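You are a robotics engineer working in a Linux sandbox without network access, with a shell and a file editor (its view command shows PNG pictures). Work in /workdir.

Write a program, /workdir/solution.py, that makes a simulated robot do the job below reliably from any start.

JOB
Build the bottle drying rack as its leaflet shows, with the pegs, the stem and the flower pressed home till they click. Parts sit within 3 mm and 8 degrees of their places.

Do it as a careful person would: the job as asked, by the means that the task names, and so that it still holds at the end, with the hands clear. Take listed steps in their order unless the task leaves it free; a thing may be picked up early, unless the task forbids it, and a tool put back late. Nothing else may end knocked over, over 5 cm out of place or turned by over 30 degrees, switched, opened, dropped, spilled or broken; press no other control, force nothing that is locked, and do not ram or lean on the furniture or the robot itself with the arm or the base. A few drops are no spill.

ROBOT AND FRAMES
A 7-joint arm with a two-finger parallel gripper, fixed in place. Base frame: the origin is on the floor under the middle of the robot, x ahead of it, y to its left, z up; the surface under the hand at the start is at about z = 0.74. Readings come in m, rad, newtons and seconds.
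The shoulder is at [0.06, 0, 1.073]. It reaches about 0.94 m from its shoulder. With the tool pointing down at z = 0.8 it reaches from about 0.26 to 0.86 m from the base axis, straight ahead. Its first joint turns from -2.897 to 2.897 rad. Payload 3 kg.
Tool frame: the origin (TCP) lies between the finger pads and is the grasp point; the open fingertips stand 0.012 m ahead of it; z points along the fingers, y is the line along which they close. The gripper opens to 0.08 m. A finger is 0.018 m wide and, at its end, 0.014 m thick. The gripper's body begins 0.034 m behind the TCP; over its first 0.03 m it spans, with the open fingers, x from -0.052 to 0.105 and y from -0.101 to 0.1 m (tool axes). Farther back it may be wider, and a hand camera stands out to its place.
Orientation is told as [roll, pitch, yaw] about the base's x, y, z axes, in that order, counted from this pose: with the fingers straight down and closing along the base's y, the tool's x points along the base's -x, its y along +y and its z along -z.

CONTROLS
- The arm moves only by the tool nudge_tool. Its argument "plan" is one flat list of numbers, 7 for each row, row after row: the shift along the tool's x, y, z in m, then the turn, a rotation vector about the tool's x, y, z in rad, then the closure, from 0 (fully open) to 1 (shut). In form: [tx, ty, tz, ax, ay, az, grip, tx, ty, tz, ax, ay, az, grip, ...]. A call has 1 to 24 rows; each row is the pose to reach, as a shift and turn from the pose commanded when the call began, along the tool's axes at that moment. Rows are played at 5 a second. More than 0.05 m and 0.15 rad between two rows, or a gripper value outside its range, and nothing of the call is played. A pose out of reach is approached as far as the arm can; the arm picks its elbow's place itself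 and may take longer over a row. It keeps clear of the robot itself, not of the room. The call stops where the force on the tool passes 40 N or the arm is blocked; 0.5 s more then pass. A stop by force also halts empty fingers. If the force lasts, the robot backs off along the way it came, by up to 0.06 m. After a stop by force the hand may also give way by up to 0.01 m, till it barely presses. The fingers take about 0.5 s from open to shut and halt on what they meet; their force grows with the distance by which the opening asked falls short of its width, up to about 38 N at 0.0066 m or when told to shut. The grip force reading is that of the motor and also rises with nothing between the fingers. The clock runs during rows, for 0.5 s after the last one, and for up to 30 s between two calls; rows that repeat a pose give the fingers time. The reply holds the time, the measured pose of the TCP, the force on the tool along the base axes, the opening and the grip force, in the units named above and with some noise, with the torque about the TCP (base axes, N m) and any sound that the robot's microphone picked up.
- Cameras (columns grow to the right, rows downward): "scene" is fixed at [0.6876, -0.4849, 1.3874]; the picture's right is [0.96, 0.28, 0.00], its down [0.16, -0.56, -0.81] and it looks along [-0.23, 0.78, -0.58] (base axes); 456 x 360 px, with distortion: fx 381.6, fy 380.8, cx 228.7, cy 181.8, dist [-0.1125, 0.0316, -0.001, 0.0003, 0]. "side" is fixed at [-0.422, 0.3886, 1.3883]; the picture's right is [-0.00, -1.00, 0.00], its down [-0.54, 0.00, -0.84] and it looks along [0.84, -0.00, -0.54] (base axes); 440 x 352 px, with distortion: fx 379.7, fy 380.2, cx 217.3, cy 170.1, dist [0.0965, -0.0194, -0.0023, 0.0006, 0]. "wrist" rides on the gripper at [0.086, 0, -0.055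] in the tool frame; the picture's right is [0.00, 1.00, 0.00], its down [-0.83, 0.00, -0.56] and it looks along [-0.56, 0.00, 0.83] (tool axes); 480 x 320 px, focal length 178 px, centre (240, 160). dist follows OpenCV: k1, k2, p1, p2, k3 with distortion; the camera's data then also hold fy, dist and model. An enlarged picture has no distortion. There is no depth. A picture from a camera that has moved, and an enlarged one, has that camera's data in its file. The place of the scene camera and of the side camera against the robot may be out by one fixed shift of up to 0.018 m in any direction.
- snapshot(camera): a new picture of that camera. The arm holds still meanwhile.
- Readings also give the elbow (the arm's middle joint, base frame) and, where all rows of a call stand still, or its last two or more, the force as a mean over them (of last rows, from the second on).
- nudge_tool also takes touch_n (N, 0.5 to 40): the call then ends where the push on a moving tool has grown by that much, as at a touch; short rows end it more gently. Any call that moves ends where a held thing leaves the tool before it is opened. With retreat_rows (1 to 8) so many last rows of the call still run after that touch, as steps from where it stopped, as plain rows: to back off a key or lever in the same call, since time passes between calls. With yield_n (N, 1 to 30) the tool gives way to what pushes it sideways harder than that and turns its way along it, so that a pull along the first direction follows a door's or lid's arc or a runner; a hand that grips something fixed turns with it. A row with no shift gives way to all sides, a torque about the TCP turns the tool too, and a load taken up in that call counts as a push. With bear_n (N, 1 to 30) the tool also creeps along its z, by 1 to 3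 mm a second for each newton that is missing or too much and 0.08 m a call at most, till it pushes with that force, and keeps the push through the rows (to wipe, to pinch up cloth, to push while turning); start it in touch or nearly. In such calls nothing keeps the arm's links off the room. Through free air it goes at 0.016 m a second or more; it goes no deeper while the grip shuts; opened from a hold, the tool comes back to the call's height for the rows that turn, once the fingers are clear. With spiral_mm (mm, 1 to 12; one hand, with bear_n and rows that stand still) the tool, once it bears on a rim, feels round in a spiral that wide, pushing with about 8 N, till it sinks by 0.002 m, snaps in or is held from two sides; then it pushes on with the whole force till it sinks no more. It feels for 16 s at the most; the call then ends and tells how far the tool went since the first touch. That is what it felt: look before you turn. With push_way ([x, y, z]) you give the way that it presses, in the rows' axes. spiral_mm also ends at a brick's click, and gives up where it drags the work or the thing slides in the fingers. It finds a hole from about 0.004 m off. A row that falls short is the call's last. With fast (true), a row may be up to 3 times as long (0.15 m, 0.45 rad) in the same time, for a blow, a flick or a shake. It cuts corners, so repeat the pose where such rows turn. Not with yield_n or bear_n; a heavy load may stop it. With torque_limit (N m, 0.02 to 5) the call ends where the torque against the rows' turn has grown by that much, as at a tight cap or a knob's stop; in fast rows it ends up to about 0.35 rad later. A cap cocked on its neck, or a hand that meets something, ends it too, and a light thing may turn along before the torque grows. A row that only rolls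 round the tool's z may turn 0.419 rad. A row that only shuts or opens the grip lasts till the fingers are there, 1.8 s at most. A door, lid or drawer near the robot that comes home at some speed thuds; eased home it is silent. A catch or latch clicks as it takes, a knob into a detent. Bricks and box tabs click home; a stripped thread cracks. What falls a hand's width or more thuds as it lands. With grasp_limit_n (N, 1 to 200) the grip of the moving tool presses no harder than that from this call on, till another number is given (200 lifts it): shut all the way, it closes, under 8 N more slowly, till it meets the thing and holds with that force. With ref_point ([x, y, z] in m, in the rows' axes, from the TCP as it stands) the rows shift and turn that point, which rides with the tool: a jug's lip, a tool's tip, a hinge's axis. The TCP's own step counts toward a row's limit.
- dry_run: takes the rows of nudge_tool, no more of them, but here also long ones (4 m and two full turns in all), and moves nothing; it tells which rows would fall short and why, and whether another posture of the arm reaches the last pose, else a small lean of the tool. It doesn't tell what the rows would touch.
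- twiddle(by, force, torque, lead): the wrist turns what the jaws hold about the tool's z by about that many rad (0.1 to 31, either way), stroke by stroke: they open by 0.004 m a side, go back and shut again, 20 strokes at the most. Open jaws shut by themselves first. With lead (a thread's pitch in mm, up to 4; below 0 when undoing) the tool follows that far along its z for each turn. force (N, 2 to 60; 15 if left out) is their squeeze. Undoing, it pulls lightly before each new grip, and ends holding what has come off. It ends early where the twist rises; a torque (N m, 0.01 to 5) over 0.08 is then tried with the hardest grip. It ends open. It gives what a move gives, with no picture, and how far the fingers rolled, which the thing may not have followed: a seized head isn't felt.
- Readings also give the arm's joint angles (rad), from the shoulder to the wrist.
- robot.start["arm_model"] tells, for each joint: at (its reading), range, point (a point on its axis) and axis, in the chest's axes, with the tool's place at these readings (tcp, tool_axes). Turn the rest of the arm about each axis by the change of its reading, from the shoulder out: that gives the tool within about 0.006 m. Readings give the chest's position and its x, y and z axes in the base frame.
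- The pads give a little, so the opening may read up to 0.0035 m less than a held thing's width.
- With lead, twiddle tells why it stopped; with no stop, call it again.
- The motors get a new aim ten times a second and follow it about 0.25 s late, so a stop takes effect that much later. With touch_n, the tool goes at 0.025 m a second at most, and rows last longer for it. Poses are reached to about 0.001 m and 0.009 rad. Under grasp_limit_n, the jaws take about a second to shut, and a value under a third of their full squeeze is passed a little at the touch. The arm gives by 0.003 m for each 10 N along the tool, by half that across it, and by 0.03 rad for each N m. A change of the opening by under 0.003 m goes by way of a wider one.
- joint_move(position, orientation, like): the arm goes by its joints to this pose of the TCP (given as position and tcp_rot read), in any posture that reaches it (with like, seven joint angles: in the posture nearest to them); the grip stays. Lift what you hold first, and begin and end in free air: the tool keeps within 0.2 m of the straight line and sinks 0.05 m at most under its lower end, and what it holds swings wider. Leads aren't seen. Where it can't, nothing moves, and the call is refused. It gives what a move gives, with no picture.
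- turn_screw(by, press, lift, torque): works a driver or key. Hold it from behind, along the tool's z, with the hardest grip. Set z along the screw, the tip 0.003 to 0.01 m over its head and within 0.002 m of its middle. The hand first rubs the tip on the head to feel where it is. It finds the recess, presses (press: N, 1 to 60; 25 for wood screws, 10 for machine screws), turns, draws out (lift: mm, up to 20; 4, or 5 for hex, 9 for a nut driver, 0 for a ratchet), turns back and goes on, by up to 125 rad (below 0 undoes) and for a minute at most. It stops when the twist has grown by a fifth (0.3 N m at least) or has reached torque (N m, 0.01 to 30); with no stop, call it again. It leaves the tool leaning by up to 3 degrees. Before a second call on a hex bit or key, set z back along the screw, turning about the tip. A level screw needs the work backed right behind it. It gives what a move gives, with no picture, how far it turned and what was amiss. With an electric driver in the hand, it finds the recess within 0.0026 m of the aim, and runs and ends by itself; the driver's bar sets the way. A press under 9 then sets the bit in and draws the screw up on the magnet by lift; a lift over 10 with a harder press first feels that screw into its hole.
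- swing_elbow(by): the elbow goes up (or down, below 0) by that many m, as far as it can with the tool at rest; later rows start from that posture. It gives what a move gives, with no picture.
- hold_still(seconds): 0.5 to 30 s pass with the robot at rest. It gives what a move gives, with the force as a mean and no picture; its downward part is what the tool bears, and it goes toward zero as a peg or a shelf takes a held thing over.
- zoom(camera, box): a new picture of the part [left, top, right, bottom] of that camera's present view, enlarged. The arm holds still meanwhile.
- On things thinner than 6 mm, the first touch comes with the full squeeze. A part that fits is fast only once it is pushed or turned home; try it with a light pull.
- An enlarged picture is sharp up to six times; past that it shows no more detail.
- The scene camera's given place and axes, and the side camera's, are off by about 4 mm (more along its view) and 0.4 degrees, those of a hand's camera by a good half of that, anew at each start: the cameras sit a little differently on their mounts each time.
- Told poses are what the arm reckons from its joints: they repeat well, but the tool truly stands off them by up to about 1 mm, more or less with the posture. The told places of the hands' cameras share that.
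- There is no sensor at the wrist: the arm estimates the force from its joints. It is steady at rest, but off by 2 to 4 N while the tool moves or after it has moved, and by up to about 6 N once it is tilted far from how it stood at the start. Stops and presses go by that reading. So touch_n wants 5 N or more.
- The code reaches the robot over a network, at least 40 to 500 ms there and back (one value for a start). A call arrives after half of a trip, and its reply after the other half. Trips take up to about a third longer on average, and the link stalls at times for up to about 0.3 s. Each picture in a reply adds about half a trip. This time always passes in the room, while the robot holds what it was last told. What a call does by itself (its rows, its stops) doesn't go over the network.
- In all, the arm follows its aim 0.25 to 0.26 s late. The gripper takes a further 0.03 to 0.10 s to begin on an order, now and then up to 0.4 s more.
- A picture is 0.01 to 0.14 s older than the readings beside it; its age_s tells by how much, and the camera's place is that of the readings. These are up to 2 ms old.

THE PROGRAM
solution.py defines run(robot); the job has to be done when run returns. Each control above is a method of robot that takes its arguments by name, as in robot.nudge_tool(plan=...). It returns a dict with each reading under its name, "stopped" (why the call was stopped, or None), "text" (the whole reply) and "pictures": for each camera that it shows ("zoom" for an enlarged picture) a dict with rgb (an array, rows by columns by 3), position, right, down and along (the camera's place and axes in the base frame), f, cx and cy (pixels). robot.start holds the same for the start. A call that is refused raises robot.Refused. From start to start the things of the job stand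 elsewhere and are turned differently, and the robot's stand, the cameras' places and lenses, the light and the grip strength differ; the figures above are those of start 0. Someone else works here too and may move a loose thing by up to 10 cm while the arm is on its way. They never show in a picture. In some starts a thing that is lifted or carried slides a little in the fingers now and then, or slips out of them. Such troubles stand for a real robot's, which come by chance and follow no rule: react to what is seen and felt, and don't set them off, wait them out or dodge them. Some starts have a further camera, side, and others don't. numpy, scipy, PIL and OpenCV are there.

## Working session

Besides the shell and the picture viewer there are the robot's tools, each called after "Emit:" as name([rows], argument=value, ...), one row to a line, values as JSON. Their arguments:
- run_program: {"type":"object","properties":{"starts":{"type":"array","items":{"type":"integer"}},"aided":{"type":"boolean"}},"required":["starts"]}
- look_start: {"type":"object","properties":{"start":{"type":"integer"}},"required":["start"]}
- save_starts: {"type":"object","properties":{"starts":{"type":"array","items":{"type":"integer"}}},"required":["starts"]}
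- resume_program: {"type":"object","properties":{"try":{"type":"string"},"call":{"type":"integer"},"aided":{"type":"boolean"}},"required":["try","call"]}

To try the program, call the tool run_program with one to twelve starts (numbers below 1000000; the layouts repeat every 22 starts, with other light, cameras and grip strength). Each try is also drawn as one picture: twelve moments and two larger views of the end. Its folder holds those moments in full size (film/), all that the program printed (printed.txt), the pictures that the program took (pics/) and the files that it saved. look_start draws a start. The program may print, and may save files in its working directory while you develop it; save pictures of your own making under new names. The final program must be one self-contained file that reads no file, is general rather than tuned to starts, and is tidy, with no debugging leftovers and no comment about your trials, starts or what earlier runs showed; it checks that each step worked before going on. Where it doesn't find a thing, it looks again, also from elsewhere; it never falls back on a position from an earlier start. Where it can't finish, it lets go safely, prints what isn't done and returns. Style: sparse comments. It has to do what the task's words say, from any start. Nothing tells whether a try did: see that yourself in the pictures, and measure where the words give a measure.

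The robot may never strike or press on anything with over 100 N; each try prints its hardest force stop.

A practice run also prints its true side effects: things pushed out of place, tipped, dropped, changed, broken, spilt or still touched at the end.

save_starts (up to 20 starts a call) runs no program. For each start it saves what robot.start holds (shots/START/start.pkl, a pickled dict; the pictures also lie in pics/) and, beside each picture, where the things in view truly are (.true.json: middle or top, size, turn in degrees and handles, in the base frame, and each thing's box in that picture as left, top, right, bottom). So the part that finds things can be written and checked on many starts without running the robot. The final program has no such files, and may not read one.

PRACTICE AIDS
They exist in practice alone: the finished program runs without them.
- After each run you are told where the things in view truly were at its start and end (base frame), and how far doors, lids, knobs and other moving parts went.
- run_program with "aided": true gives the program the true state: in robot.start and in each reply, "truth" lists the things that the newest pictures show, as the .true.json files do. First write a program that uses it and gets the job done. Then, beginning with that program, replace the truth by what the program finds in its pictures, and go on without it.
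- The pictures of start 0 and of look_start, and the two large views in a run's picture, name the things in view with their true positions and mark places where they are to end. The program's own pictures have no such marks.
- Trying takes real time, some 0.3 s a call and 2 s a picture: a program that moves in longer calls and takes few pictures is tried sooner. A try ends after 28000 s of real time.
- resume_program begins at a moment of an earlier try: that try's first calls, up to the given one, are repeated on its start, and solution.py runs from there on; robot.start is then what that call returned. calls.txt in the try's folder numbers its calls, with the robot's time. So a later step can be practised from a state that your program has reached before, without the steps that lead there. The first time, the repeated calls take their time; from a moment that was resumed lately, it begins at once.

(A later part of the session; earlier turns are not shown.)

```bash
cd /workdir && cat src/c_arm.py src/d_scene.py
```

```text
# ---------------------------------------------------------------- arm

SHOULDER = np.array([0.06, 0, 1.073])
DOWN = pointing_down(0)[:3, :3]
WIDEST = 0.08
HIGH = 1.12
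NEAREST, FARTHEST = 0.21, 0.713


class Setback(Exception):
    """A step did not go as it should."""


def posture(tool):
    """The tool's tilt, and its yaw counted from the middle of the wrist's range."""
    tilt = unit(np.cross(tool[:3, 2], UP)) * np.arccos(np.clip(-tool[2, 2], -1, 1))
    return tilt, wrap(heading(rot(-tilt) @ -tool[:3, 0]) - heading(tool[:3, 3] - SHOULDER) - TURN / 8)


def links(tool):
    """The wrist and the forearm, from the tool toward the shoulder."""
    axis = tool[:3, 2]
    back = tool[:3, 3] - 0.207 * axis
    left = unit(np.cross(back - SHOULDER, axis))
    wrist = back - 0.088 * np.cross(axis, left)
    elbow = wrist + 0.25 * unit(unit(SHOULDER - wrist) + 0.4 * UP)
    return [Rod(back + 0.06 * axis, back - 0.04 * axis, 0.047), Rod(back, wrist, 0.051),
            Rod(wrist + 0.02 * left, wrist + 0.08 * left, 0.054), Rod(wrist + 0.07 * left, elbow + 0.03 * left, 0.055)]


def stretch(tool):
    """The way from the shoulder to the wrist."""
    return links(tool)[1].b - SHOULDER


def within_reach(tool):
    """The pose moved in or out as far as the arm needs."""
    way = stretch(tool)
    spread = np.clip(norm(way[:2]), NEAREST, np.sqrt((FARTHEST - 0.01) ** 2 - way[2] ** 2))
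    return shift(unit(way * [1, 1, 0]) * (spread - norm(way[:2]))) @ tool


def line(start, goal, step=0.04, swing=0.125):
    """Poses from the start to the goal that keep the wrist within its range."""
    (tilt, yaw), (last_tilt, last_yaw) = posture(start), posture(goal)
    a, b = start[:3, 3], goal[:3, 3]
    turn = abs(last_yaw - yaw) + norm(last_tilt - tilt) + norm((b - a)[:2]) / 0.3
    count = int(np.ceil(max(norm(b - a) / step, turn / swing, 1)))
    path = []
    for t in np.arange(1, count + 1) / count:
        point = a + (b - a) * t
        upright = pointing_down(point, yaw + (last_yaw - yaw) * t + heading(point - SHOULDER) + TURN / 8)
        path.append(pose(rot(tilt + (last_tilt - tilt) * t) @ upright[:3, :3], point))
    return path


class Arm:
    """The robot's controls in terms of poses. `aim` is the pose last commanded."""

    def __init__(self, robot):
        self.robot, self.reading = robot, robot.start
        self.camera = Camera(robot.start['pictures']['wrist'])
        self.aim, self.trust = self.tool, 1
        self.opening = WIDEST
        self.clicked = False

    @property
    def tool(self):
        return pose(Rotation.from_euler('xyz', self.reading['tcp_rot']).as_matrix() @ DOWN, self.reading['position'])

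    @property
    def width(self):
        return self.reading['grip_width']

    @property
    def push(self):
        return self.reading['ft_force'][2]

    def call(self, control, **arguments):
        try:
            reply = getattr(self.robot, control)(**arguments)
        except self.robot.Refused as refusal:
            raise Setback(f'{control} was refused: {refusal}') from None
        self.clicked |= 'snap' in str(reply.get('heard'))
        return reply

    def plan(self, path):
        steps = [inv(self.aim) @ T for T in path]
        return [float(x) for T in steps for x in (*T[:3, 3], *rotvec(T[:3, :3]), 1 - self.opening / WIDEST)]

    def play(self, path, **options):
        """Runs through the poses; returns why it stopped, if it did."""
        for i in range(0, len(path), 24):
            rows = path[i:i + 24]
            self.reading = self.call('nudge_tool', plan=self.plan(rows), **options)
            short = 'out of reach' in self.reading['text'] and norm((self.tool - rows[-1])[:3] * [1, 1, 1, 10]) > 0.02
            if self.reading['stopped'] or short:
                self.aim, self.trust = self.tool, 1
                return self.reading['stopped'] or 'the place is out of reach'
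            self.aim = rows[-1]

    def move(self, *goals, step=0.04):
        """Goes through the goals in straight lines, with a pause at each corner."""
        path = line(self.aim, goals[0], step)
        for goal in goals[1:]:
            if norm(goal - path[-1]) > 1e-4:
                path += [path[-1]] + line(path[-1], goal, step)
        stopped = self.play(path)
        if stopped:
            raise Setback(stopped)
        miss = inv(self.aim) @ self.tool
        self.trust = min(self.trust + 1, 8)
        self.aim = self.aim @ twist(np.r_[miss[:3, 3], rotvec(miss[:3, :3])] / self.trust)

    def lift(self, height, step=0.02):
        self.move(raised(self.aim, height), step=step)

    def rise(self):
        self.lift(max(HIGH - self.aim[2, 3], 0), 0.04)

    def unwind(self):
        """Turning the hand winds up the upper arm, which would end at its stop."""
        if abs(self.reading['joint angles'][2]) > 1.1:
            self.rise()
        joints = self.reading['joint angles']
        if abs(joints[2]) > 1.1:
            like = [heading(self.aim[:3, 3] - SHOULDER), joints[1] * np.cos(joints[2]), 0, joints[3], 0, joints[5],
                    -TURN / 8 - posture(self.aim)[1]]
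            with contextlib.suppress(Setback):
                self.reading = self.call('joint_move', position=self.reading['position'],
                                         orientation=self.reading['tcp_rot'], like=[float(q) for q in like])
                self.aim, self.trust = self.tool, 1

    def feel(self, way, force, step=0.002):
        """Goes slowly by this vector till something is touched; returns the length left."""
        start, trust, count = self.aim, self.trust, int(np.ceil(norm(way) / step))
        if not self.play([shift(way * (i + 1) / count) @ start for i in range(count)], touch_n=force):
            return 0.
        gone = (self.tool - start)[:3, 3] @ unit(way)
        self.aim, self.trust = shift(unit(way) * gone) @ start, min(trust, 3)
        return max(norm(way) - gone, 1e-4)

    def approach(self, goal):
        """Goes gently to the goal; tells whether something was touched on the way."""
        return bool(self.play(line(self.aim, goal, 0.005), touch_n=10))

    def spiral(self, force, width):
        """Feels round for a hole below, and presses into it."""
        down = [float(x) for x in -self.aim[2, :3]]
        self.play([self.aim] * 2, bear_n=force, spiral_mm=width * 1000, push_way=down)
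        self.aim, self.trust = self.tool, 1

    def grip(self, opening):
        self.opening = min(opening, WIDEST)
        self.play([self.aim])

    def look(self, points=None):
        """A picture from the hand, enlarged around the points if there are any."""
        if points is None:
            picture = self.call('snapshot', camera='wrist')['pictures']['wrist']
        else:
            frame = self.camera.box_around(apply(inv(self.tool), points))
            picture = self.call('zoom', camera='wrist', box=frame)['pictures']['zoom']
        return View(self.camera, picture, self.tool, self.width)


# ---------------------------------------------------------------- scene

class Seat:
    """A part's place on the base. It enters there at the height of the mouth."""

    def __init__(self, shape, at, foot, mouth, clicks=False):
        self.shape, self.local, self.depth, self.clicks = shape, shift(np.r_[at, foot]), mouth - foot, clicks
        self.on_stem = mouth > SOCKET_TOP
        self.filled = False

    def offset(self, base, T):
        """A part's pose against the nearest right one."""
        return max((inv(base @ self.local @ turn) @ T for turn in self.shape.symmetries()), key=np.trace)


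def rack_seats():
    """In the order of the leaflet."""
    top = 0.209
    return ([Seat(HOOP, at, PLATE, SOCKET_TOP) for at in HOOP_SEATS] + [Seat(POT, POT_SEAT, PLATE, 0.029)]
            + [Seat(shape, at, 0.021, SOCKET_TOP, True)
               for shape, seats in ((SHORT, SHORT_SEATS), (TALL, TALL_SEATS), (STEM, [STEM_SEAT])) for at in seats]
            + [Seat(shape, STEM_SEAT, foot, top, shape is FLOWER)
               for shape, foot in ((WIDE, 0.105), (SLEEVE, 0.131), (NARROW, 0.171), (FLOWER, 0.199))])


def polar(radius, azimuth, height, pitch=0.2):
    return pointing_down(circle(azimuth) * radius + UP * height, azimuth, pitch)


def best_fit(fits):
    return max(fits, key=lambda found: found[1], default=(None, 0))


class Scene:
    """Where the base, the parts and the obstacles are."""

    def __init__(self, arm):
        self.arm = arm
        self.seats = rack_seats()
        self.base = self.leaflet = self.azimuth = self.free = None
        self.loose, self.shunned, self.first_views, self.doubt = [], [], [], joined([])

    def built(self, base=None):
        base = self.base if base is None else base
        return [Thing(seat.shape, base @ seat.local) for seat in self.seats if seat.filled]

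    def points(self, but=(), base=True):
        """The surfaces of all known things."""
        things = self.loose + self.built() + [self.leaflet] + [Thing(BASE, self.base)] * base
        return joined(thing.skin for thing in things if thing and thing not in but)

    def view_from(self, tool, points=None):
        self.arm.unwind()
        self.arm.move(within_reach(tool))
        return self.arm.look(points)

    def find_base(self, views):
        """Tells whether the views show the base, and takes over its place."""
        places = Volume(views, shift(X * 0.25), (1.2, 1.7)).scan(
            BASE, [raised(spin(a), TABLE) for a in BASE.turns(0.09)], 3)
        base, quality = best_fit(fit(BASE, T, views, [0.005, 0.005, 0.0003, 0.002, 0.002, 0.04], 0.008,
                                     joined(thing.skin for thing in self.built(T))) for _, T in places)
        if quality > 0.45:
            self.base = base
        return quality > 0.45

    def begin(self):
        self.arm.rise()
        first = heading(self.arm.tool[:3, 3])
        views = []
        for azimuth in [first] + sorted(np.arange(-2, 3) * 0.6, key=lambda a: abs(a - first / 2)):
            views.append(self.view_from(polar(0.5, azimuth, HIGH)))
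            if len(views) > 1 and self.find_base(views):
                break
        else:
            raise Setback('the base is not to be seen')
        self.azimuth = heading(self.base[:3, 3])
        self.first_views = views = self.sweep()
        self.find_base(views)
        self.calibrate(views)
        self.take_stock(views)

    def sweep(self, offset=0.):
        self.arm.rise()
        azimuth = self.azimuth + offset
        arcs = ([polar(0.5 + offset / 3, azimuth + a, HIGH) for a in np.linspace(-0.77, 0.77, 5)]
                + [polar(0.72 + offset / 5, azimuth + a, HIGH - 0.02) for a in np.linspace(0.58, -0.58, 4)])
        return [self.view_from(tool) for tool in arcs]

    def calibrate(self, views):
        """Circles over the base to learn how the camera sits on the hand."""
        centre, azimuth = self.base[:3, 3] * [1, 1, 0], heading(self.base[:3, 3])
        sockets = apply(self.base, BASE.inside[:, :3])
        self.arm.move(pointing_down(centre + UP * 1.1, azimuth - TURN / 4))
        postures = [(0.95, yaw, 0) for yaw in np.arange(-1, 3) * TURN / 4] + [(0.99, 0, 0.5), (0.99, 0, -0.2)]
        close = [self.view_from(pointing_down(centre + UP * z, azimuth + yaw, pitch), sockets)
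                 for z, yaw, pitch in postures]
        self.base = calibrate(self.arm.camera, self.base, close + views[5:])
        if min(fit(BASE, self.base, [view], [0.0005] * 6, 0.002)[1] for view in close) < 0.45:
            self.arm.camera.mount = np.eye(4)
            raise Setback('the pictures of the base do not agree')
        for view in views:
            view.paint()

    def survey(self):
        views = self.sweep()
        self.find_base(views)
        self.take_stock(views, [view.since(first) for view, first in zip(views, self.first_views)])

    def circle_round(self, centre, points=None):
        """Three views of a place, from high enough to pass over everything."""
        self.arm.rise()
        yaws = heading(centre) + np.array([-1., 0, 1])
        reach = np.clip(norm(centre[:2]) - 0.6, 0.08, 0.2)
        return [self.view_from(pointing_down(centre * [1, 1, 0] - circle(yaw) * reach + UP * 1.08, yaw, 0.2), points)
                for yaw in yaws]

    def take_stock(self, views, changes=()):
        """Finds the parts afresh, and looks from elsewhere if some are missing."""
        volume = Volume(views, spin(self.azimuth) @ shift(X * 0.56), (0.85, 1.5))
        places = volume.scan(LEAFLET, [raised(spin(a), TABLE) for a in np.arange(-0.9, 0.9, 0.06)], 2)
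        T, quality = best_fit(fit(LEAFLET, T, views, [0.02, 0.02, 0.001, 0.002, 0.02, 0.06], 0.02) for _, T in places)
        if quality > 0.3:
            self.leaflet = Thing(LEAFLET, T)
        self.map_table(volume)
        former, self.loose = self.loose, []
        self.seek(volume, changes, former)
        if any(self.missing(seat.shape) for seat in self.seats):
            views = self.sweep(rng.choice([-1, 1]) * rng.uniform(0.1, 0.25))
            self.seek(Volume(views, volume.centre, volume.size, volume.allowed), (), former)

    def seek(self, volume, changes, former):
        """A part that seems to stand in a new place may have fallen, so it gets a closer look."""
        spots = {}
        for shape in dict.fromkeys(seat.shape for seat in self.seats if self.missing(seat.shape)):
            spots[shape] = []
            for thing in self.find_standing(shape, volume):
                if not changes or any(norm(thing.middle - old.middle) < 0.008 and lean(old.pose) < 0.2 for old in former):
                    self.loose.append(thing)
                else:
                    spots[shape].append(thing.middle)
        for shape in spots:
            if self.missing(shape):
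                self.find_fallen(shape, spots[shape], volume, changes)

    def missing(self, shape):
        return (sum(seat.shape is shape and not seat.filled for seat in self.seats)
                - sum(thing.shape is shape for thing in self.loose))

    def map_table(self, volume):
        """Parts are sought on the table; what borders it, except in front, may be a wall."""
        table = volume.table()
        outline = apply(inv(volume.plane(0)) @ self.base, corners(box((-0.18, 0.18), (-0.12, 0.12), (0, 0))))
        cv2.fillConvexPoly(table, cv2.convexHull(np.int32(outline[:, :2])), 1)
        volume.allowed = cv2.dilate(table, disc(4))
        lattice = np.zeros_like(table)
        lattice[::5, ::5] = 1
        bare = volume.places(table & lattice)
        beyond = volume.places(cv2.dilate(table, disc(45)) & (1 - table) & lattice)
        back = max(circle(np.arange(0, TURN, 0.02)), key=lambda way: np.quantile(bare @ way, 0.005))
        beyond = beyond[beyond @ back > np.quantile(bare @ back, 0.005) + 0.03]
        if self.leaflet:
            x, y, _ = apply(inv(self.leaflet.pose), beyond).T
            beyond = beyond[(x < -0.03) | (abs(y) > 0.24)]
        self.doubt = joined(beyond + UP * z for z in (0.81, 0.84, 0.87))
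        beside = apply(shift(self.base[:3, 3]) @ spin(heading(-back)), grid((-0.05, -0.45, 0), (0.15, 0.45, 0), 0.015))
        merit = np.minimum(volume.clearance(beside), 0.12) - 2 * (norm(beside[:, :2], axis=1) - 0.58) ** 2
        self.free = beside[merit.argmax()]

    def find_standing(self, shape, volume):
        wanted, found = self.missing(shape), []
        taken = self.built() + [thing for thing in self.loose if thing.shape is shape]
        for score, T in volume.scan(shape, [raised(spin(a), TABLE + 0.003) for a in shape.turns(0.2)], wanted + 8):
            vacant = all(norm(thing.middle - apply(T, shape.middle)) > 0.02 for thing in taken)
            if score > 0.25 and vacant and len(found) < wanted + 3:
                starts = [T @ spin(a) for a in shape.turns(0.4)] if shape is FLOWER else [T]
                T, quality = best_fit(fit(shape, start, volume.views, [0.004, 0.004, 0.003, 0.06, 0.06, 0.2], 0.005)
                                      for start in starts)
                found.append((score * quality, Thing(shape, T)))
        found.sort(key=lambda pair: -pair[0])
        return [thing for merit, thing in found[:wanted] if merit > 0.22]

    def unexplained(self, views):
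        sockets = apply(self.base, BASE.skin[BASE.skin[:, 2] > PLATE])
        known = np.r_[self.points([self.leaflet], base=False), sockets]
        return [view.without(known) for view in views]

    def leftover(self, views, *region):
        plate = apply(self.base, BASE.skin[BASE.skin[:, 2] <= PLATE])
        return Volume([view.against(plate) for view in self.unexplained(views)], *region)

    def find_fallen(self, shape, spots, whole, changes):
        """Seeks the part in any attitude where the known things leave its colour unexplained."""
        plain, fresh = (self.leftover(views, whole.centre, whole.size, whole.allowed) for views in (whole.views, changes))
        places = plain.scan(shape, shape.attitudes((0.1, 0.8, TURN / 4, TURN / 2), np.arange(0, TURN, 0.26), [0.008]), 8)
        spots = spots + (fresh.blobs(shape.colour, 3) if changes else []) + [apply(T, shape.middle) for _, T in places]
        visited, doubtful = [], []
        for spot in spots:
            if self.missing(shape) and len(visited) < 5 and all(norm((spot - other)[:2]) > 0.04 for other in visited):
                visited.append(spot)
                T, quality = self.examine(shape, spot, changes)
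                note('examined', shape.name, spot, round(quality, 2), T is not None and (T[:3, 3], round(np.degrees(lean(T)))))
                if quality > 0.62:
                    self.loose.append(Thing(shape, T))
                elif quality > 0.47:
                    doubtful.append((T, quality))
        if doubtful and self.missing(shape):
            self.loose.append(Thing(shape, best_fit(doubtful)[0]))

    def examine(self, shape, spot, changes):
        around = spot + circle(np.arange(8) * TURN / 8) * (0.035 + 0.6 * shape.height)
        close = self.circle_round(spot, around)
        views = self.unexplained(close)
        supports = 0.002, 0.02, max(0.032, spot[2] - TABLE - 0.015)
        volumes = [self.leftover(each, shift(spot), [0.08 + shape.height] * 2)
                   for each in [close, [*close, *changes]][:1 + bool(changes)]]
        places = [shift(spot - shape.middle)]
        for ways in np.split(np.arange(40) * TURN / 40, 4):
            attitudes = shape.attitudes((0.1, 0.4, 0.75, 1.1, 1.35, TURN / 4, 1.8, 2.5, TURN / 2), ways, supports)
            places += [T for volume in volumes for _, T in volume.scan(shape, attitudes, 2)]

        def settle(starts):
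            spread = np.array([0.003, 0.003, 0.003, 0.06, 0.06, 0.06])
            rough = [fit(shape, T, views, 3 * spread, 0.01, pivot=shift(apply(T, shape.middle))) for T in starts]
            return best_fit(locate(shape, T, views, spread, pivot=shift(apply(T, shape.middle)))
                            for T, _ in sorted(rough, key=lambda found: -found[1])[:3])

        first = settle(places)
        end_for_end = [first[0] @ raised(spin(TURN / 2, X), z) for z in np.linspace(0.3, 1.7, 15) * shape.height]
        return best_fit([first, settle(end_for_end)])

    def check(self, view, centre):
        """Makes sure that the loose parts around the centre are still where they were."""
        for thing in self.loose:
            if norm(thing.middle[:2] - centre[:2]) < 0.25 and presence(thing, view, self.points([thing])) < 0.3:
                raise Setback(f'the {thing.shape.name} has been moved')
```

```bash
cd /workdir && cat src/e_plan.py; sed -n 24,62p src/b_vision.py
```

```text
# ---------------------------------------------------------------- planning

# Where each part can be taken: point, yaw of the tool, line that the pads touch, width, slack at each finger, cost.
HOLDS = {
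    HOOP: [((0, 0, 0.073), TURN / 4, Y, 0.008, 0.009, 0), ((0, 0, 0.052), 0, UP, 0.074, 0.003, 0.8),
           ((0, 0.033, 0.05), 0, UP, 0.008, 0.007, 0.9), ((0, -0.033, 0.05), 0, UP, 0.008, 0.007, 0.9)],
    POT: [((0, 0, z), 0, UP, 0.054, 0.012, cost) for z, cost in ((0.066, 0), (0.075, 0.1), (0.082, 0.25), (0.005, 1))],
    SHORT: [((0, 0, 0.065), 0, UP, 0.0124, 0.009, 0), ((0, 0, 0.048), 0, UP, 0.0124, 0.007, 0.15)],
    TALL: [((0, 0, 0.11), 0, UP, 0.0124, 0.009, 0), ((0, 0, 0.085), 0, UP, 0.0124, 0.007, 0.15)],
    STEM: [((0, 0, 0.174), 0, UP, 0.0116, 0.009, 0), ((0, 0, 0.148), 0, UP, 0.0116, 0.007, 0.15),
           ((0, 0, 0.11), 0, UP, 0.0116, 0.007, 0.2)],
    WIDE: [((0, 0, 0.029), 0, UP, 0.025, 0.006, 0), ((0, 0, 0), 0, UP, 0.025, 0.006, 1),
           ((0.031, 0.031, 0.036), TURN / 8, UP, 0.007, 0.009, 2)],
    SLEEVE: [((0, 0, 0.034), 0, UP, 0.021, 0.008, 0), ((0, 0, 0.026), 0, UP, 0.021, 0.008, 0.15)],
    NARROW: [((0, 0, 0.029), 0, UP, 0.025, 0.005, 0), ((0, 0, 0), 0, UP, 0.025, 0.005, 1)],
    FLOWER: [((0, 0, 0.016), side * TURN / 4, Y, 0.04, 0.009, 0) for side in (1, -1)]
    + [((0, 0, 0.001), yaw, UP, 0.0246, 0.008, 1) for yaw in np.arange(3) * TURN / 15]}
APPROACH = 0.034


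class Grasp:
    """The tool's pose in a part's frame. A lying part is taken with the pads' corners, by the tool standing off."""

    def __init__(self, shape, hold, pitch, standoff):
        point, yaw, self.along, self.width, slack, cost = hold
        self.point = np.array(point)
        self.local = pointing_down(self.point + circle(yaw) * np.sign(pitch) * standoff, yaw, pitch)
        self.opening, self.loosened = min(self.width + 2 * slack, WIDEST), min(self.width + 0.01, WIDEST)
        own = apply(inv(self.local), shape.skin)
        self.fits = (box_distance(hand_boxes(self.opening), own).min() > 0.001
                     and box_distance(hand_boxes(self.width + 0.006), own).min() > -0.0005)
        self.cost = cost + 0.6 * min(abs(pitch), 0.8) ** 2 + 0.1 * abs(pitch) + 30 * standoff

    def contact(self, T):
        """The frame in which the part at this pose is touched: x along the line of contact, y across the pads."""
        across = np.cross(self.local[:3, 1], self.along)
        return T @ pose(np.c_[self.along, self.local[:3, 1], -across], self.point)

    def clamped(self, T, middle):
        """The part's pose in the tool frame once the pads have centred and squared it."""
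        point, along = apply(T, self.point), T[:3, :3] @ self.along
        square = rot(np.cross(along, unit(along * [1, 0, 1])))
        return pose(square, [point[0], middle, point[2]]) @ shift(-point) @ T


@functools.cache
def grasps(shape):
    tilts = ([(pitch, 0) for pitch in (0.15, *np.arange(0.3, 0.52, 0.03), 0.58, 0.68, *np.arange(1.9, 3.2, 0.2))]
             + list(itertools.product((0.8, 0.95, 1.1, 1.25, 1.57), (0, 0.007, 0.01, 0.0125))))
    options = [Grasp(shape, hold, sign * pitch, standoff) for hold in HOLDS[shape]
               for sign, (pitch, standoff) in [(1, (0, 0)), *itertools.product((1, -1), tilts)]]
    return sorted((grasp for grasp in options if grasp.fits), key=lambda grasp: grasp.cost)


def lowest(tool, boxes):
    return apply(tool, joined(map(corners, boxes)))[:, 2].min()


def room(tool, opening, points):
    """The gaps around the fingers, and around the rest of the hand and the wrist."""
    boxes, rods = hand_boxes(opening), links(tool)
    q = apply(inv(tool), points)
    q = q[(abs(q - [0.03, 0, -0.06]) < [0.12, 0.14, 0.13]).all(1)]
    bottom = min(min(rod.a[2], rod.b[2]) - rod.radius for rod in rods)
    high = points[points[:, 2] > bottom - 0.04]
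    floor = min(bottom, lowest(tool, boxes[6:])) - TABLE - 0.004
    return (box_distance(boxes[:6], q).min(initial=1),
            min(box_distance(boxes[6:], q).min(initial=floor), *[rod.distance(high).min(initial=1) for rod in rods]))


class Site:
    """The surroundings of a place where the hand has to work while it sees a target."""

    def __init__(self, scene, target, but=(), floor=TABLE):
        self.target, self.floor, self.shunned = target, floor, scene.shunned
        self.points = near(scene.points(but), target[0], 0.4)
        self.doubt = near(scene.doubt, target[0], 0.3)
        self.screens = near(scene.points(but, base=False), target[0], 0.16)

    def cost(self, tool, opening, lift):
        tilt, yaw = posture(tool)
        if abs(yaw) > 2.65 or norm(tilt) > 1.3 or lowest(tool, hand_boxes(opening)[:6]) < self.floor:
            return np.inf
        reach, fold = max(norm(stretch(T)) for T in (tool, raised(tool, 0.12))), norm(stretch(tool)[:2])
        if reach > FARTHEST or fold < NEAREST:
            return np.inf
        gaps = [room(T, opening, self.points) for T in [tool, backed(tool, APPROACH)][:1 + (norm(tilt) > 0.35)]]
        gap = (np.array(gaps) * [2.5, 1]).min()
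        if gap < 0.001:
            return np.inf
        eye = (raised(tool, lift) @ MOUNT)[:3, 3]
        blind = np.mean([Rod(eye, point, 0.004).distance(self.screens).min(initial=1) < 0 for point in self.target])
        walls = (box_distance(hand_boxes(opening), apply(inv(tool), self.doubt)) < 0.018).sum()
        tried = sum(np.exp(-norm((tool - T)[:3] * [1.5, 1.5, 1.5, 25]) ** 2) for T in self.shunned)
        return (np.exp(-gap / 0.008) + 0.3 * blind + 0.5 * walls / (walls + 5) + 0.001 * walls + tried
                + 0.1 * ramp(abs(yaw), 2.2, 2.65) + 0.2 * ramp(max(reach - FARTHEST, NEAREST - fold), -0.03, 0)
                + 0.5 * ramp(norm(tilt), 0.7, 1.3) + 0.01 * abs(yaw + TURN / 8))


def cheapest(options):
    return min(options, key=lambda option: option[0])


def picking(thing, site, grasp):
    """The best of the part's equal turns to take it in, as (cost, pose)."""
    turns = thing.shape.symmetries()
    if thing.shape is SLEEVE:
        turns += [raised(spin(TURN / 2, X), SLEEVE.height) @ turn for turn in turns]
    return cheapest((site.cost(T @ grasp.local, grasp.opening, APPROACH), T) for T in thing.pose @ np.array(turns))


def fall(seat, held):
    """How far above its seat a part has to be let go, so that the stem stays clear of the hand."""
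    axis = np.linspace(-UP * 0.05, UP * (seat.depth - 0.004), 40)
    for height in np.arange(0, seat.depth - 0.012, 0.002) if seat.on_stem else []:
        if box_distance(hand_boxes(0.03)[6:], apply(held, axis - UP * height)).min() > 0.009:
            return height
    return max(seat.depth - 0.012, 0) * seat.on_stem


def placing(scene, seat, held, opening):
    """The best turn to put a part in its seat in, as (cost, pose in the base's frame)."""
    home = scene.base @ seat.local
    site = Site(scene, apply(home, circle(np.arange(6) * TURN / 6) * 0.008 + UP * seat.depth))
    if seat.on_stem:
        site.points, site.screens = (points[norm(points[:, :2] - home[:2, 3], axis=1) > 0.011]
                                     for points in (site.points, site.screens))
    height = fall(seat, held)
    return cheapest((site.cost(raised(home @ turn, height) @ inv(held), opening, seat.depth + 0.012 - height),
                     seat.local @ turn) for turn in seat.shape.symmetries())


def laying(scene, held, opening):
    """The best way to set a part down on the free place, as upright as it gets, as (cost, tool pose)."""
    site, boxes, options = Site(scene, scene.free[None]), hand_boxes(opening), []
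    for yaw, pitch in itertools.product(np.arange(4) * TURN / 4 + heading(scene.free), np.arange(-0.8, 1.3, 0.1)):
        tool = pointing_down(scene.free, yaw, pitch)
        tool = raised(tool, TABLE - apply(tool, held.skin)[:, 2].min())
        drop = TABLE - min(lowest(tool, boxes[6:]) - 0.014, lowest(tool, boxes[:6]) - 0.001, TABLE)
        cost = site.cost(raised(tool, drop), opening, 0) if drop < 0.035 else np.inf
        options.append((cost + 3 * lean(tool @ held.pose) + 25 * drop, raised(tool, drop)))
    return cheapest(options)


def pick_site(scene, thing):
    target = apply(thing.pose, np.outer([0.5, 0.2, 0.9], UP * thing.shape.height))
    return Site(scene, target, [thing], max(thing.skin[:, 2].min() - 0.001, TABLE))


def choose(scene, things, later=lambda grasp: 0):
    """The best one of equal parts to take, as (thing, its pose, grasp); later(grasp) is the cost of what follows."""
    later = functools.cache(later)
    best, choice = np.inf, None
    sites = [pick_site(scene, thing) for thing in things]
    for grasp in grasps(things[0].shape) if things else []:
        if grasp.cost >= best:
            break
        for thing, site in zip(things, sites):
            cost, T = picking(thing, site, grasp)
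            if cost + grasp.cost < best:
                cost += grasp.cost + later(grasp)
                if cost < best:
                    best, choice = cost, (thing, T, grasp)
    return choice


def hindrances(scene, things):
    """The loose parts that keep the hand from the things."""
    for other in scene.loose:
        cleared = copy.copy(scene)
        cleared.loose = [thing for thing in scene.loose if thing is not other]
        close = [thing for thing in things if thing is not other and norm(thing.middle - other.middle) < 0.25]
        if choose(cleared, close):
            yield other


def removal(scene, things):
    """The choice for the first of the things that can be taken to the free place."""
    for thing in things:
        choice = choose(scene, [thing], lambda grasp: laying(scene, Thing(thing.shape, inv(grasp.local)), grasp.opening)[0])
        if choice:
            return choice


def headroom(scene, start, goal, opening, held):
    """The least height at which the hand and its load get from over the start to over the goal."""
    points = np.r_[scene.points(), scene.doubt]
    height = max(start[2, 3], goal[2, 3])

    def blocked(tool, around):
        if held:
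            skin, load = held.shape.skin, tool @ held.pose
            gap = box_distance([[skin.min(0) - UP * 0.012, skin.max(0)]], apply(inv(load), around)).min(initial=1)
            if min(gap, apply(load, skin)[:, 2].min() - TABLE - 0.015) < 0.016:
                return True
        return min(room(tool, opening, around)) < 0.016 or norm(stretch(tool)) < NEAREST

    for tool in [start] + line(start, goal, 0.02):
        around = near(points, tool[:3, 3], 0.4)
        while height < HIGH + 0.1 and blocked(raised(tool, height - tool[2, 3]), around):
            height += 0.008
    return height
        q = apply(inv(MOUNT), points)
        pixels = np.clip(q[:, :2] / np.maximum(q[:, 2:], 0.01) * self.f + self.size / 2, 0, self.size)
        half = self.size / 2 * np.clip(((np.ptp(pixels, axis=0) + 16) / self.size).max(), 1 / 6, 0.98)
        centre = np.clip((pixels.min(0) + pixels.max(0)) / 2, half, self.size - half)
        return [float(x) for x in (*(centre - half), *(centre + half))]


class View:
    def __init__(self, camera, picture, tool, opening):
        self.camera, self.tool = camera, tool
        axes = np.array([picture['right'], picture['down'], picture['along']]).T
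        self.told = pose(rot(rotvec(axes)), picture['position'])
        self.f, self.centre = picture['f'], np.array([picture['cx'], picture['cy']]) - 0.5
        self.rgb = np.asarray(picture['rgb'], np.float32)[..., :3]
        lab = cv2.GaussianBlur(cv2.cvtColor(self.rgb / 255, cv2.COLOR_RGB2Lab), (0, 0), 1.)
        self.slopes = np.gradient(lab, axis=1), np.gradient(lab, axis=0)
        self.paint()
        self.clear = np.ones(self.rgb.shape[:2], np.float32)
        for block in hand_boxes(opening)[:7]:
            pixels = self.project(apply(tool, corners(block + [[-0.002], [0.002]])))[0]
            cv2.fillConvexPoly(self.clear, cv2.convexHull(np.round(pixels).astype(np.int32)), 0)

    def paint(self):
        """How well each pixel matches the parts' colours, a thin bright rim, and the wood or a mat."""
        log = np.log(cv2.GaussianBlur(self.rgb, (0, 0), 0.7) / self.camera.grey.astype(np.float32) + 8)
        a, b = log[..., 0] - log[..., 1], log[..., 1] - log[..., 2]
        pink = ramp(a - b, 0.12, 0.35) * ramp(a, 0.05, 0.2)
        green = ramp(b - a, 0.2, 0.5) * ramp(-a, 0.03, 0.2)
        yellow = ramp(b - 2.2 * a, 0.05, 0.35) * ramp(b, 0.3, 0.6) * ramp(a, -0.2, -0.08)
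        pale = ramp(a + b, -0.24, -0.12) * ramp(a + b, 0.42, 0.24) * ramp(abs(a - b), 0.25, 0.12)
        ridge = cv2.morphologyEx(log[..., 1], cv2.MORPH_TOPHAT, disc(3))
        self.colours = np.dstack([pink, green, yellow, pale, cv2.dilate(pale * ramp(ridge, 0.06, 0.2), disc(1))])
        wood = (a + b > 0.3) & (a > 0.03) & (b > a - 0.06) & (yellow < 0.5)
        self.bare = wood | ((a + b < -0.17) & (abs(a - b) < 0.16))

    @property
    def frame(self):
        return self.told @ self.camera.mount
```

```bash
cd /workdir && cat src/f_task.py
```

```text
# ---------------------------------------------------------------- task

ATTEMPTS = 10


def askew(offset, shape):
    """Whether a part's pose against its seat is too far off."""
    turn = abs(heading(offset[:3, 0])) * bool(shape.fold)
    return norm(offset[:3, 3]) > 0.004 or lean(offset) > 0.055 or turn > 0.1


class Builder:
    """`held` is the part in the fingers, with its pose in the tool frame."""

    def __init__(self, robot):
        self.arm = Arm(robot)
        self.scene = Scene(self.arm)
        self.held = self.grasp = self.origin = None
        self.pads, self.offered = 0., False

    def travel(self, goal):
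        """Goes over everything to the goal."""
        arm = self.arm
        arm.unwind()
        height = headroom(self.scene, arm.aim, goal, max(arm.width, arm.opening), self.held)
        arm.move(*[raised(T, height - T[2, 3]) for T in (arm.aim, goal)], goal)

    def pick(self, seat):
        """Fallen parts go first. If none can go straight to its seat, it is turned over, or the way is cleared."""
        scene, shape = self.scene, seat.shape
        things = [thing for thing in scene.loose if thing.shape is shape]

        def fitting(grasp):
            return placing(scene, seat, inv(grasp.local), grasp.loosened)[0]

        fallen = [thing for thing in things if lean(thing.pose) > 0.5]
        direct = choose(scene, fallen, fitting) or choose(scene, things, fitting)
        choice = direct or removal(scene, things) or removal(scene, hindrances(scene, things))
        if not choice:
            raise Setback(f'no {shape.name} is within reach')
        self.take(*choice)
        self.arm.lift(0.03, 0.01)
        if not direct:
            self.lay(laying(scene, self.held, self.grasp.opening)[1])
            raise Setback(f'a {choice[0].shape.name} had to be laid down elsewhere')

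    def take(self, thing, T, grasp):
        arm, scene, shape = self.arm, self.scene, thing.shape
        thing.pose = T
        blockers = near(scene.points([thing]), thing.middle, 0.2)

        def tool_at(distance):
            return backed(thing.pose @ grasp.local @ shift(-Y * self.pads), distance)

        def see(views):
            spread = [0.002, 0.002, 0.0015, 0.03, 0.03, 0.06 * bool(shape.fold)]
            found, quality = locate(shape, thing.pose, views, spread, blockers, thing.pose)
            if quality < 0.45 or norm(apply(found, grasp.point) - apply(T, grasp.point)) > 0.02:
                raise Setback(f'the {shape.name} is not where it was')
            thing.pose = found

        arm.opening = grasp.opening
        self.travel(raised(tool_at(APPROACH), 0.06))
        first = arm.look()
        scene.check(first, thing.middle)
        see([first])
        arm.move(tool_at(APPROACH + 0.002), step=0.02)
        second = arm.look(thing.skin)
        see([second])
        see([first, second])
        arm.move(tool_at(APPROACH))
        scene.shunned.append(tool_at(0))
        left = arm.feel(arm.aim[:3, 2] * APPROACH, 10, 0.004)
        low = lowest(tool_at(0), hand_boxes(grasp.opening)) < thing.skin[:, 2].min() + 0.003
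        lying = lean(thing.pose) > 0.5
        if left > low * (0.005 if lying else 0.009):
            raise Setback(f'the hand met something at the {shape.name}')
        if left and not lying:
            arm.lift(0.001)
        if low and lying and not left:
            arm.feel(-UP * 0.006, 6, 0.001)
        arm.grip(0)
        if abs(arm.width + 0.001 - grasp.width) > 0.0035:
            raise Setback(f'the grasp missed the {shape.name}')
        scene.shunned.pop()
        scene.loose.remove(thing)
        self.held = Thing(shape, grasp.clamped(inv(arm.tool) @ thing.pose, self.pads))
        self.grasp, self.origin = grasp, thing.pose

    def see_held(self, view, blockers=()):
        held, tool = self.held, self.arm.tool
        T, quality = locate(held.shape, tool @ held.pose, [view], [0.001, 0.0007, 0.001, 0.025, 0.025, 0.005],
                            blockers, self.grasp.contact(tool @ held.pose), free=[1, 0, 1, 1, 1, 0])
        if quality < 0.4:
            raise Setback(f'the {held.shape.name} is not in the hand as it should be')
        held.pose = inv(tool) @ T
        self.pads += 0.3 * (np.clip(apply(held.pose, self.grasp.point)[1], -0.002, 0.002) - self.pads)

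    def blockers(self, at):
        load = [apply(self.arm.tool, self.held.skin)] if self.held else []
        return joined([near(self.scene.points(base=False), at, 0.3), *load])

    def see_base(self, view, at, reach):
        scene = self.scene
        spread = np.array([0.6, 0.6, 0.1, 0.4, 0.4, 3]) * reach
        base, quality = fit(BASE, scene.base, [view], spread, reach, self.blockers(at), shift(at))
        if 0 < quality < 0.4:
            raise Setback('the base is not where it was')
        scene.base = base

    def see_stem(self, view, top):
        scene = self.scene
        stem = next(thing for thing in scene.built() if thing.shape is STEM)
        blockers = self.blockers(top)
        blockers = blockers[STEM.distance(apply(inv(stem.pose), blockers)) > 0.002]
        T, quality = fit(STEM, stem.pose, [view], np.array([0.001, 0.001, 0.0004, 0.002, 0.002, 0]), 0.002,
                         blockers, shift(top))
        if quality > 0.45:
            scene.base = shift(apply(T @ inv(stem.pose), top) - top) @ scene.base

    def install(self, seat):
        arm, scene, held = self.arm, self.scene, self.held
        cost, local = placing(scene, seat, held.pose, self.grasp.loosened)
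        if cost == np.inf:
            raise Setback(f'the {seat.shape.name} cannot be put in as it is held')

        def tool_at(height):
            return raised(scene.base @ local, height) @ inv(held.pose)

        def mouth():
            return apply(scene.base @ local, UP * seat.depth)

        self.travel(tool_at(seat.depth + 0.04))
        self.offered = True
        view = arm.look()
        self.see_base(view, mouth(), 0.004)
        self.see_held(view)
        if seat.on_stem:
            self.see_stem(view, mouth())
        gap, play = (0.022, 0.001) if seat.on_stem else (0.012, 0.002)
        arm.clicked = False
        for aside in play * np.array([0, 0, 1, -1, 2, -2]):
            if not arm.approach(tool_at(seat.depth + gap)):
                around = mouth() - UP * 0.02 * seat.on_stem + circle(np.arange(8) * TURN / 8) * 0.045
                view = arm.look(np.r_[apply(arm.tool, held.skin), around])
                if seat.on_stem:
                    self.see_stem(view, mouth())
                else:
                    self.see_base(view, mouth(), 0.002)
                self.see_held(view, near(scene.points(base=False), mouth(), 0.15))
                arm.approach(shift(unit(arm.aim[:3, 0] * [1, 1, 0]) * aside) @ tool_at(seat.depth + 0.004))
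            if self.push_home(seat, (scene.base @ local)[2, 3]):
                return self.release(seat)
            arm.lift(gap, 0.006)
        raise Setback(f'the {seat.shape.name} does not go in')

    def push_home(self, seat, level):
        """Tells whether the part went in; level is the height of its foot when it is home."""
        arm, held = self.arm, self.held

        def height():
            return (arm.tool @ held.pose)[2, 3] - level

        if not arm.clicked:
            arm.feel(-UP * (height() + 0.006 if seat.clicks else min(height() + 0.002, 0.019)), 8)
        note('entered', round(height(), 4), 'of', round(seat.depth, 4), arm.clicked, arm.reading['ft_force'])
        entered = height() < seat.depth - 0.004
        if not seat.clicks:
            way = height() - fall(seat, held.pose)
            if entered and way > 0.001:
                arm.feel(-UP * (way + 0.001), 10, 0.004 if seat.on_stem else 0.002)
            return entered
        above_rim = height() - seat.depth
        if not entered and not arm.clicked:
            arm.spiral(18, 0.004)
            note('spiral', round(height(), 4), arm.clicked)
        for force in (18, 25, 30):
            if not arm.clicked and height() < above_rim + seat.depth - 0.002 + entered:
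                arm.feel(-UP * (max(height(), 0) + force / 2500), force)
                note('pressed', round(height(), 4), arm.clicked, arm.reading['ft_force'])
        if arm.clicked and arm.push < 6:
            arm.feel(-UP * 0.005, 10, 0.001)
            note('after', round(height(), 4), arm.reading['ft_force'])
        if not arm.clicked and not entered:
            held.pose = inv(arm.tool) @ raised(arm.tool @ held.pose, -above_rim)
        return arm.clicked

    def release(self, seat):
        arm = self.arm
        if arm.push > 6:
            arm.lift((arm.push - 3) / 3000)
        if seat.shape is HOOP and self.grasp.along is Y:
            self.wedge(seat)
        elif seat.shape is HOOP:
            foot = self.scene.base @ seat.local
            arm.move(foot @ spin(-0.04, Y) @ inv(foot) @ arm.aim)
        self.let_go()

    def wedge(self, seat):
        """A hoop tips in its sockets unless it is twisted against their walls, which the loosened fingers do softly."""
        arm, home = self.arm, self.scene.base @ seat.local
        upright, self.held = arm.aim, None
        for _ in range(5):
            arm.grip(self.grasp.width + 0.002)
            arm.play(line(arm.aim, home @ spin(0.165) @ inv(home) @ upright))
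            arm.opening = self.grasp.loosened
            arm.play(line(arm.aim, upright) + [upright])
            T = self.inspect(seat, [arm.look(apply(home, HOOP.skin))])
            if T is None or lean(inv(home) @ T) < 0.036:
                return
            upright = shift(-home[:3, 0] * 0.0004 * np.sign(T[:3, 2] @ home[:3, 0])) @ upright
            arm.move(upright)

    def stand_up(self, seat, T):
        """A leaning hoop leaves no room for a finger at its top, so the fingers slide onto it from its outer leg."""
        arm, home = self.arm, self.scene.base @ seat.local
        self.grasp = grasps(HOOP)[0]
        cost, local = placing(self.scene, seat, inv(self.grasp.local), self.grasp.loosened)
        if cost == np.inf:
            raise Setback('the hoop cannot be reached in its seat')
        top = self.scene.base @ local @ self.grasp.local
        off = apply(inv(home) @ T, UP * 0.052)[0]
        aside = off - np.clip(off, -0.0027, 0.0027)
        before, beside, around = (shift(home[:3, :3] @ [x, y, -0.013]) @ top
                                  for x, y in ((aside, -0.051), (aside, -0.041), (0, -0.038)))
        arm.opening = 0.014
        self.travel(before)
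        arm.move(beside, around, top, step=0.004)
        self.wedge(seat)
        self.let_go()

    def let_go(self):
        arm, self.held = self.arm, None
        if arm.opening < self.grasp.loosened:
            arm.grip(self.grasp.loosened)
        clear = backed(arm.aim, 0.025)
        arm.move(clear, raised(clear, 0.025), step=0.015)

    def inspect(self, seat, views, least=0.35):
        """The pose of the part in its seat, or None if it is not there."""
        scene, home = self.scene, self.scene.base @ seat.local
        others = [thing for thing in scene.built() if norm(thing.pose - home) > 1e-6]
        blockers = joined(thing.skin for thing in others + scene.loose + [Thing(BASE, scene.base)])
        spread = [0.001, 0.001, 0.0015, 0.05, 0.05, 0.05 * bool(seat.shape.fold)]
        T, quality = locate(seat.shape, home, views, spread, near(blockers, home[:3, 3], 0.2), home)
        note('inspected', seat.shape.name, round(quality, 2), six(seat.offset(scene.base, T)))
        return T if quality > least and norm(seat.offset(scene.base, T)[:3, 3]) < 0.007 else None

    def straighten(self, seat, T):
        """Grips a part that stands in its seat and sets it right."""
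        scene, thing = self.scene, Thing(seat.shape, T)
        if seat.shape is HOOP and seat.offset(scene.base, T)[2, 3] < 0.003:
            return self.stand_up(seat, T)
        scene.loose.append(thing)
        choice = choose(scene, [thing])
        if not choice:
            raise Setback(f'the {seat.shape.name} cannot be reached in its seat')
        self.take(*choice)
        T = self.arm.tool @ self.held.pose
        home = T @ inv(seat.offset(scene.base, T))
        self.arm.move(raised(home, max(T[2, 3] - home[2, 3], 0)) @ inv(self.held.pose))
        self.arm.clicked = False
        if not self.push_home(seat, home[2, 3]):
            raise Setback(f'the {seat.shape.name} does not go in')
        self.release(seat)

    def confirm(self, seat):
        """A part that does not click is looked at once the fingers have left it."""
        for _ in range(4 * (not seat.clicks)):
            T = self.inspect(seat, [self.arm.look(apply(self.scene.base @ seat.local, seat.shape.skin))])
            if T is None:
                raise Setback(f'the {seat.shape.name} is not in its seat')
            if not askew(seat.offset(self.scene.base, T), seat.shape):
                return
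            self.straighten(seat, T)
        if not seat.clicks:
            raise Setback(f'the {seat.shape.name} does not stay straight')

    def lay(self, tool):
        self.travel(raised(tool, 0.035))
        self.arm.feel(-UP * 0.037, 8)
        self.arm.grip(self.grasp.opening)
        self.let_go()

    def put_back(self):
        self.lay(self.origin @ inv(self.held.pose))

    def back_off(self):
        arm = self.arm
        if self.held and arm.width < self.grasp.width / 2:
            self.held = None
        if not self.held:
            arm.grip(max(arm.opening, arm.width + 0.01))
            arm.move(backed(arm.aim, 0.02), step=0.01)

    def regroup(self, seat, attempt):
        """Finds out afresh how things stand; returns the pose of the part if it is in its seat."""
        scene = self.scene
        self.back_off()
        if self.held and attempt % 3 == 0:
            self.put_back()
        home = Thing(seat.shape, scene.base @ seat.local)
        if self.held:
            scene.find_base(scene.circle_round(home.middle))
            return None
        if self.offered:
            seated = self.inspect(seat, scene.circle_round(home.middle, home.surroundings), 0.5)
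            if seated is not None:
                return seated
        scene.survey()

    def fill(self, seat):
        self.offered = seat.filled
        seat.filled = False
        for attempt in range(self.offered, ATTEMPTS):
            try:
                seated = self.regroup(seat, attempt) if attempt else None
                if seated is not None:
                    self.straighten(seat, seated)
                else:
                    if not self.held:
                        self.pick(seat)
                    self.install(seat)
                self.confirm(seat)
                seat.filled = True
                return
            except Setback as setback:
                print(f'{seat.shape.name}: {setback}')
        raise Setback(f'the {seat.shape.name} could not be fitted')

    def review(self):
        """The hoops and the pot stand loose, and may have shifted since they were put in."""
        scene = self.scene
        loose = [seat for seat in scene.seats if not seat.clicks and not seat.on_stem]
        points = joined(apply(scene.base @ seat.local, seat.shape.skin) for seat in loose)
        for _ in range(3):
            views = scene.circle_round(points.mean(0), points)
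            scene.base = locate(BASE, scene.base, views, [0.001, 0.001, 0.0003, 0.002, 0.002, 0.01],
                                scene.points(base=False))[0]
            poses = [(seat, self.inspect(seat, views)) for seat in loose]
            amiss = [seat for seat, T in poses if T is None or askew(seat.offset(scene.base, T), seat.shape)]
            if not amiss:
                return
            for seat in amiss:
                self.fill(seat)

    def build(self):
        for attempt in range(4):
            try:
                self.scene.begin()
                break
            except Setback as setback:
                print(setback)
        else:
            raise Setback('the table could not be surveyed')
        for seat in self.scene.seats:
            self.fill(seat)
        self.review()

    def withdraw(self):
        for step in (self.back_off, lambda: self.held and self.put_back(), self.arm.rise):
            try:
                step()
            except Setback as setback:
                print(setback)


def run(robot):
    builder = Builder(robot)
    try:
        builder.build()
        print('The rack is built.')
    except Setback as setback:
        left = [seat.shape.name for seat in builder.scene.seats if not seat.filled]
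        print(f'Stopped: {setback}. Not fitted: {", ".join(left) or "nothing, but the last check is not done"}.')
        builder.withdraw()
```

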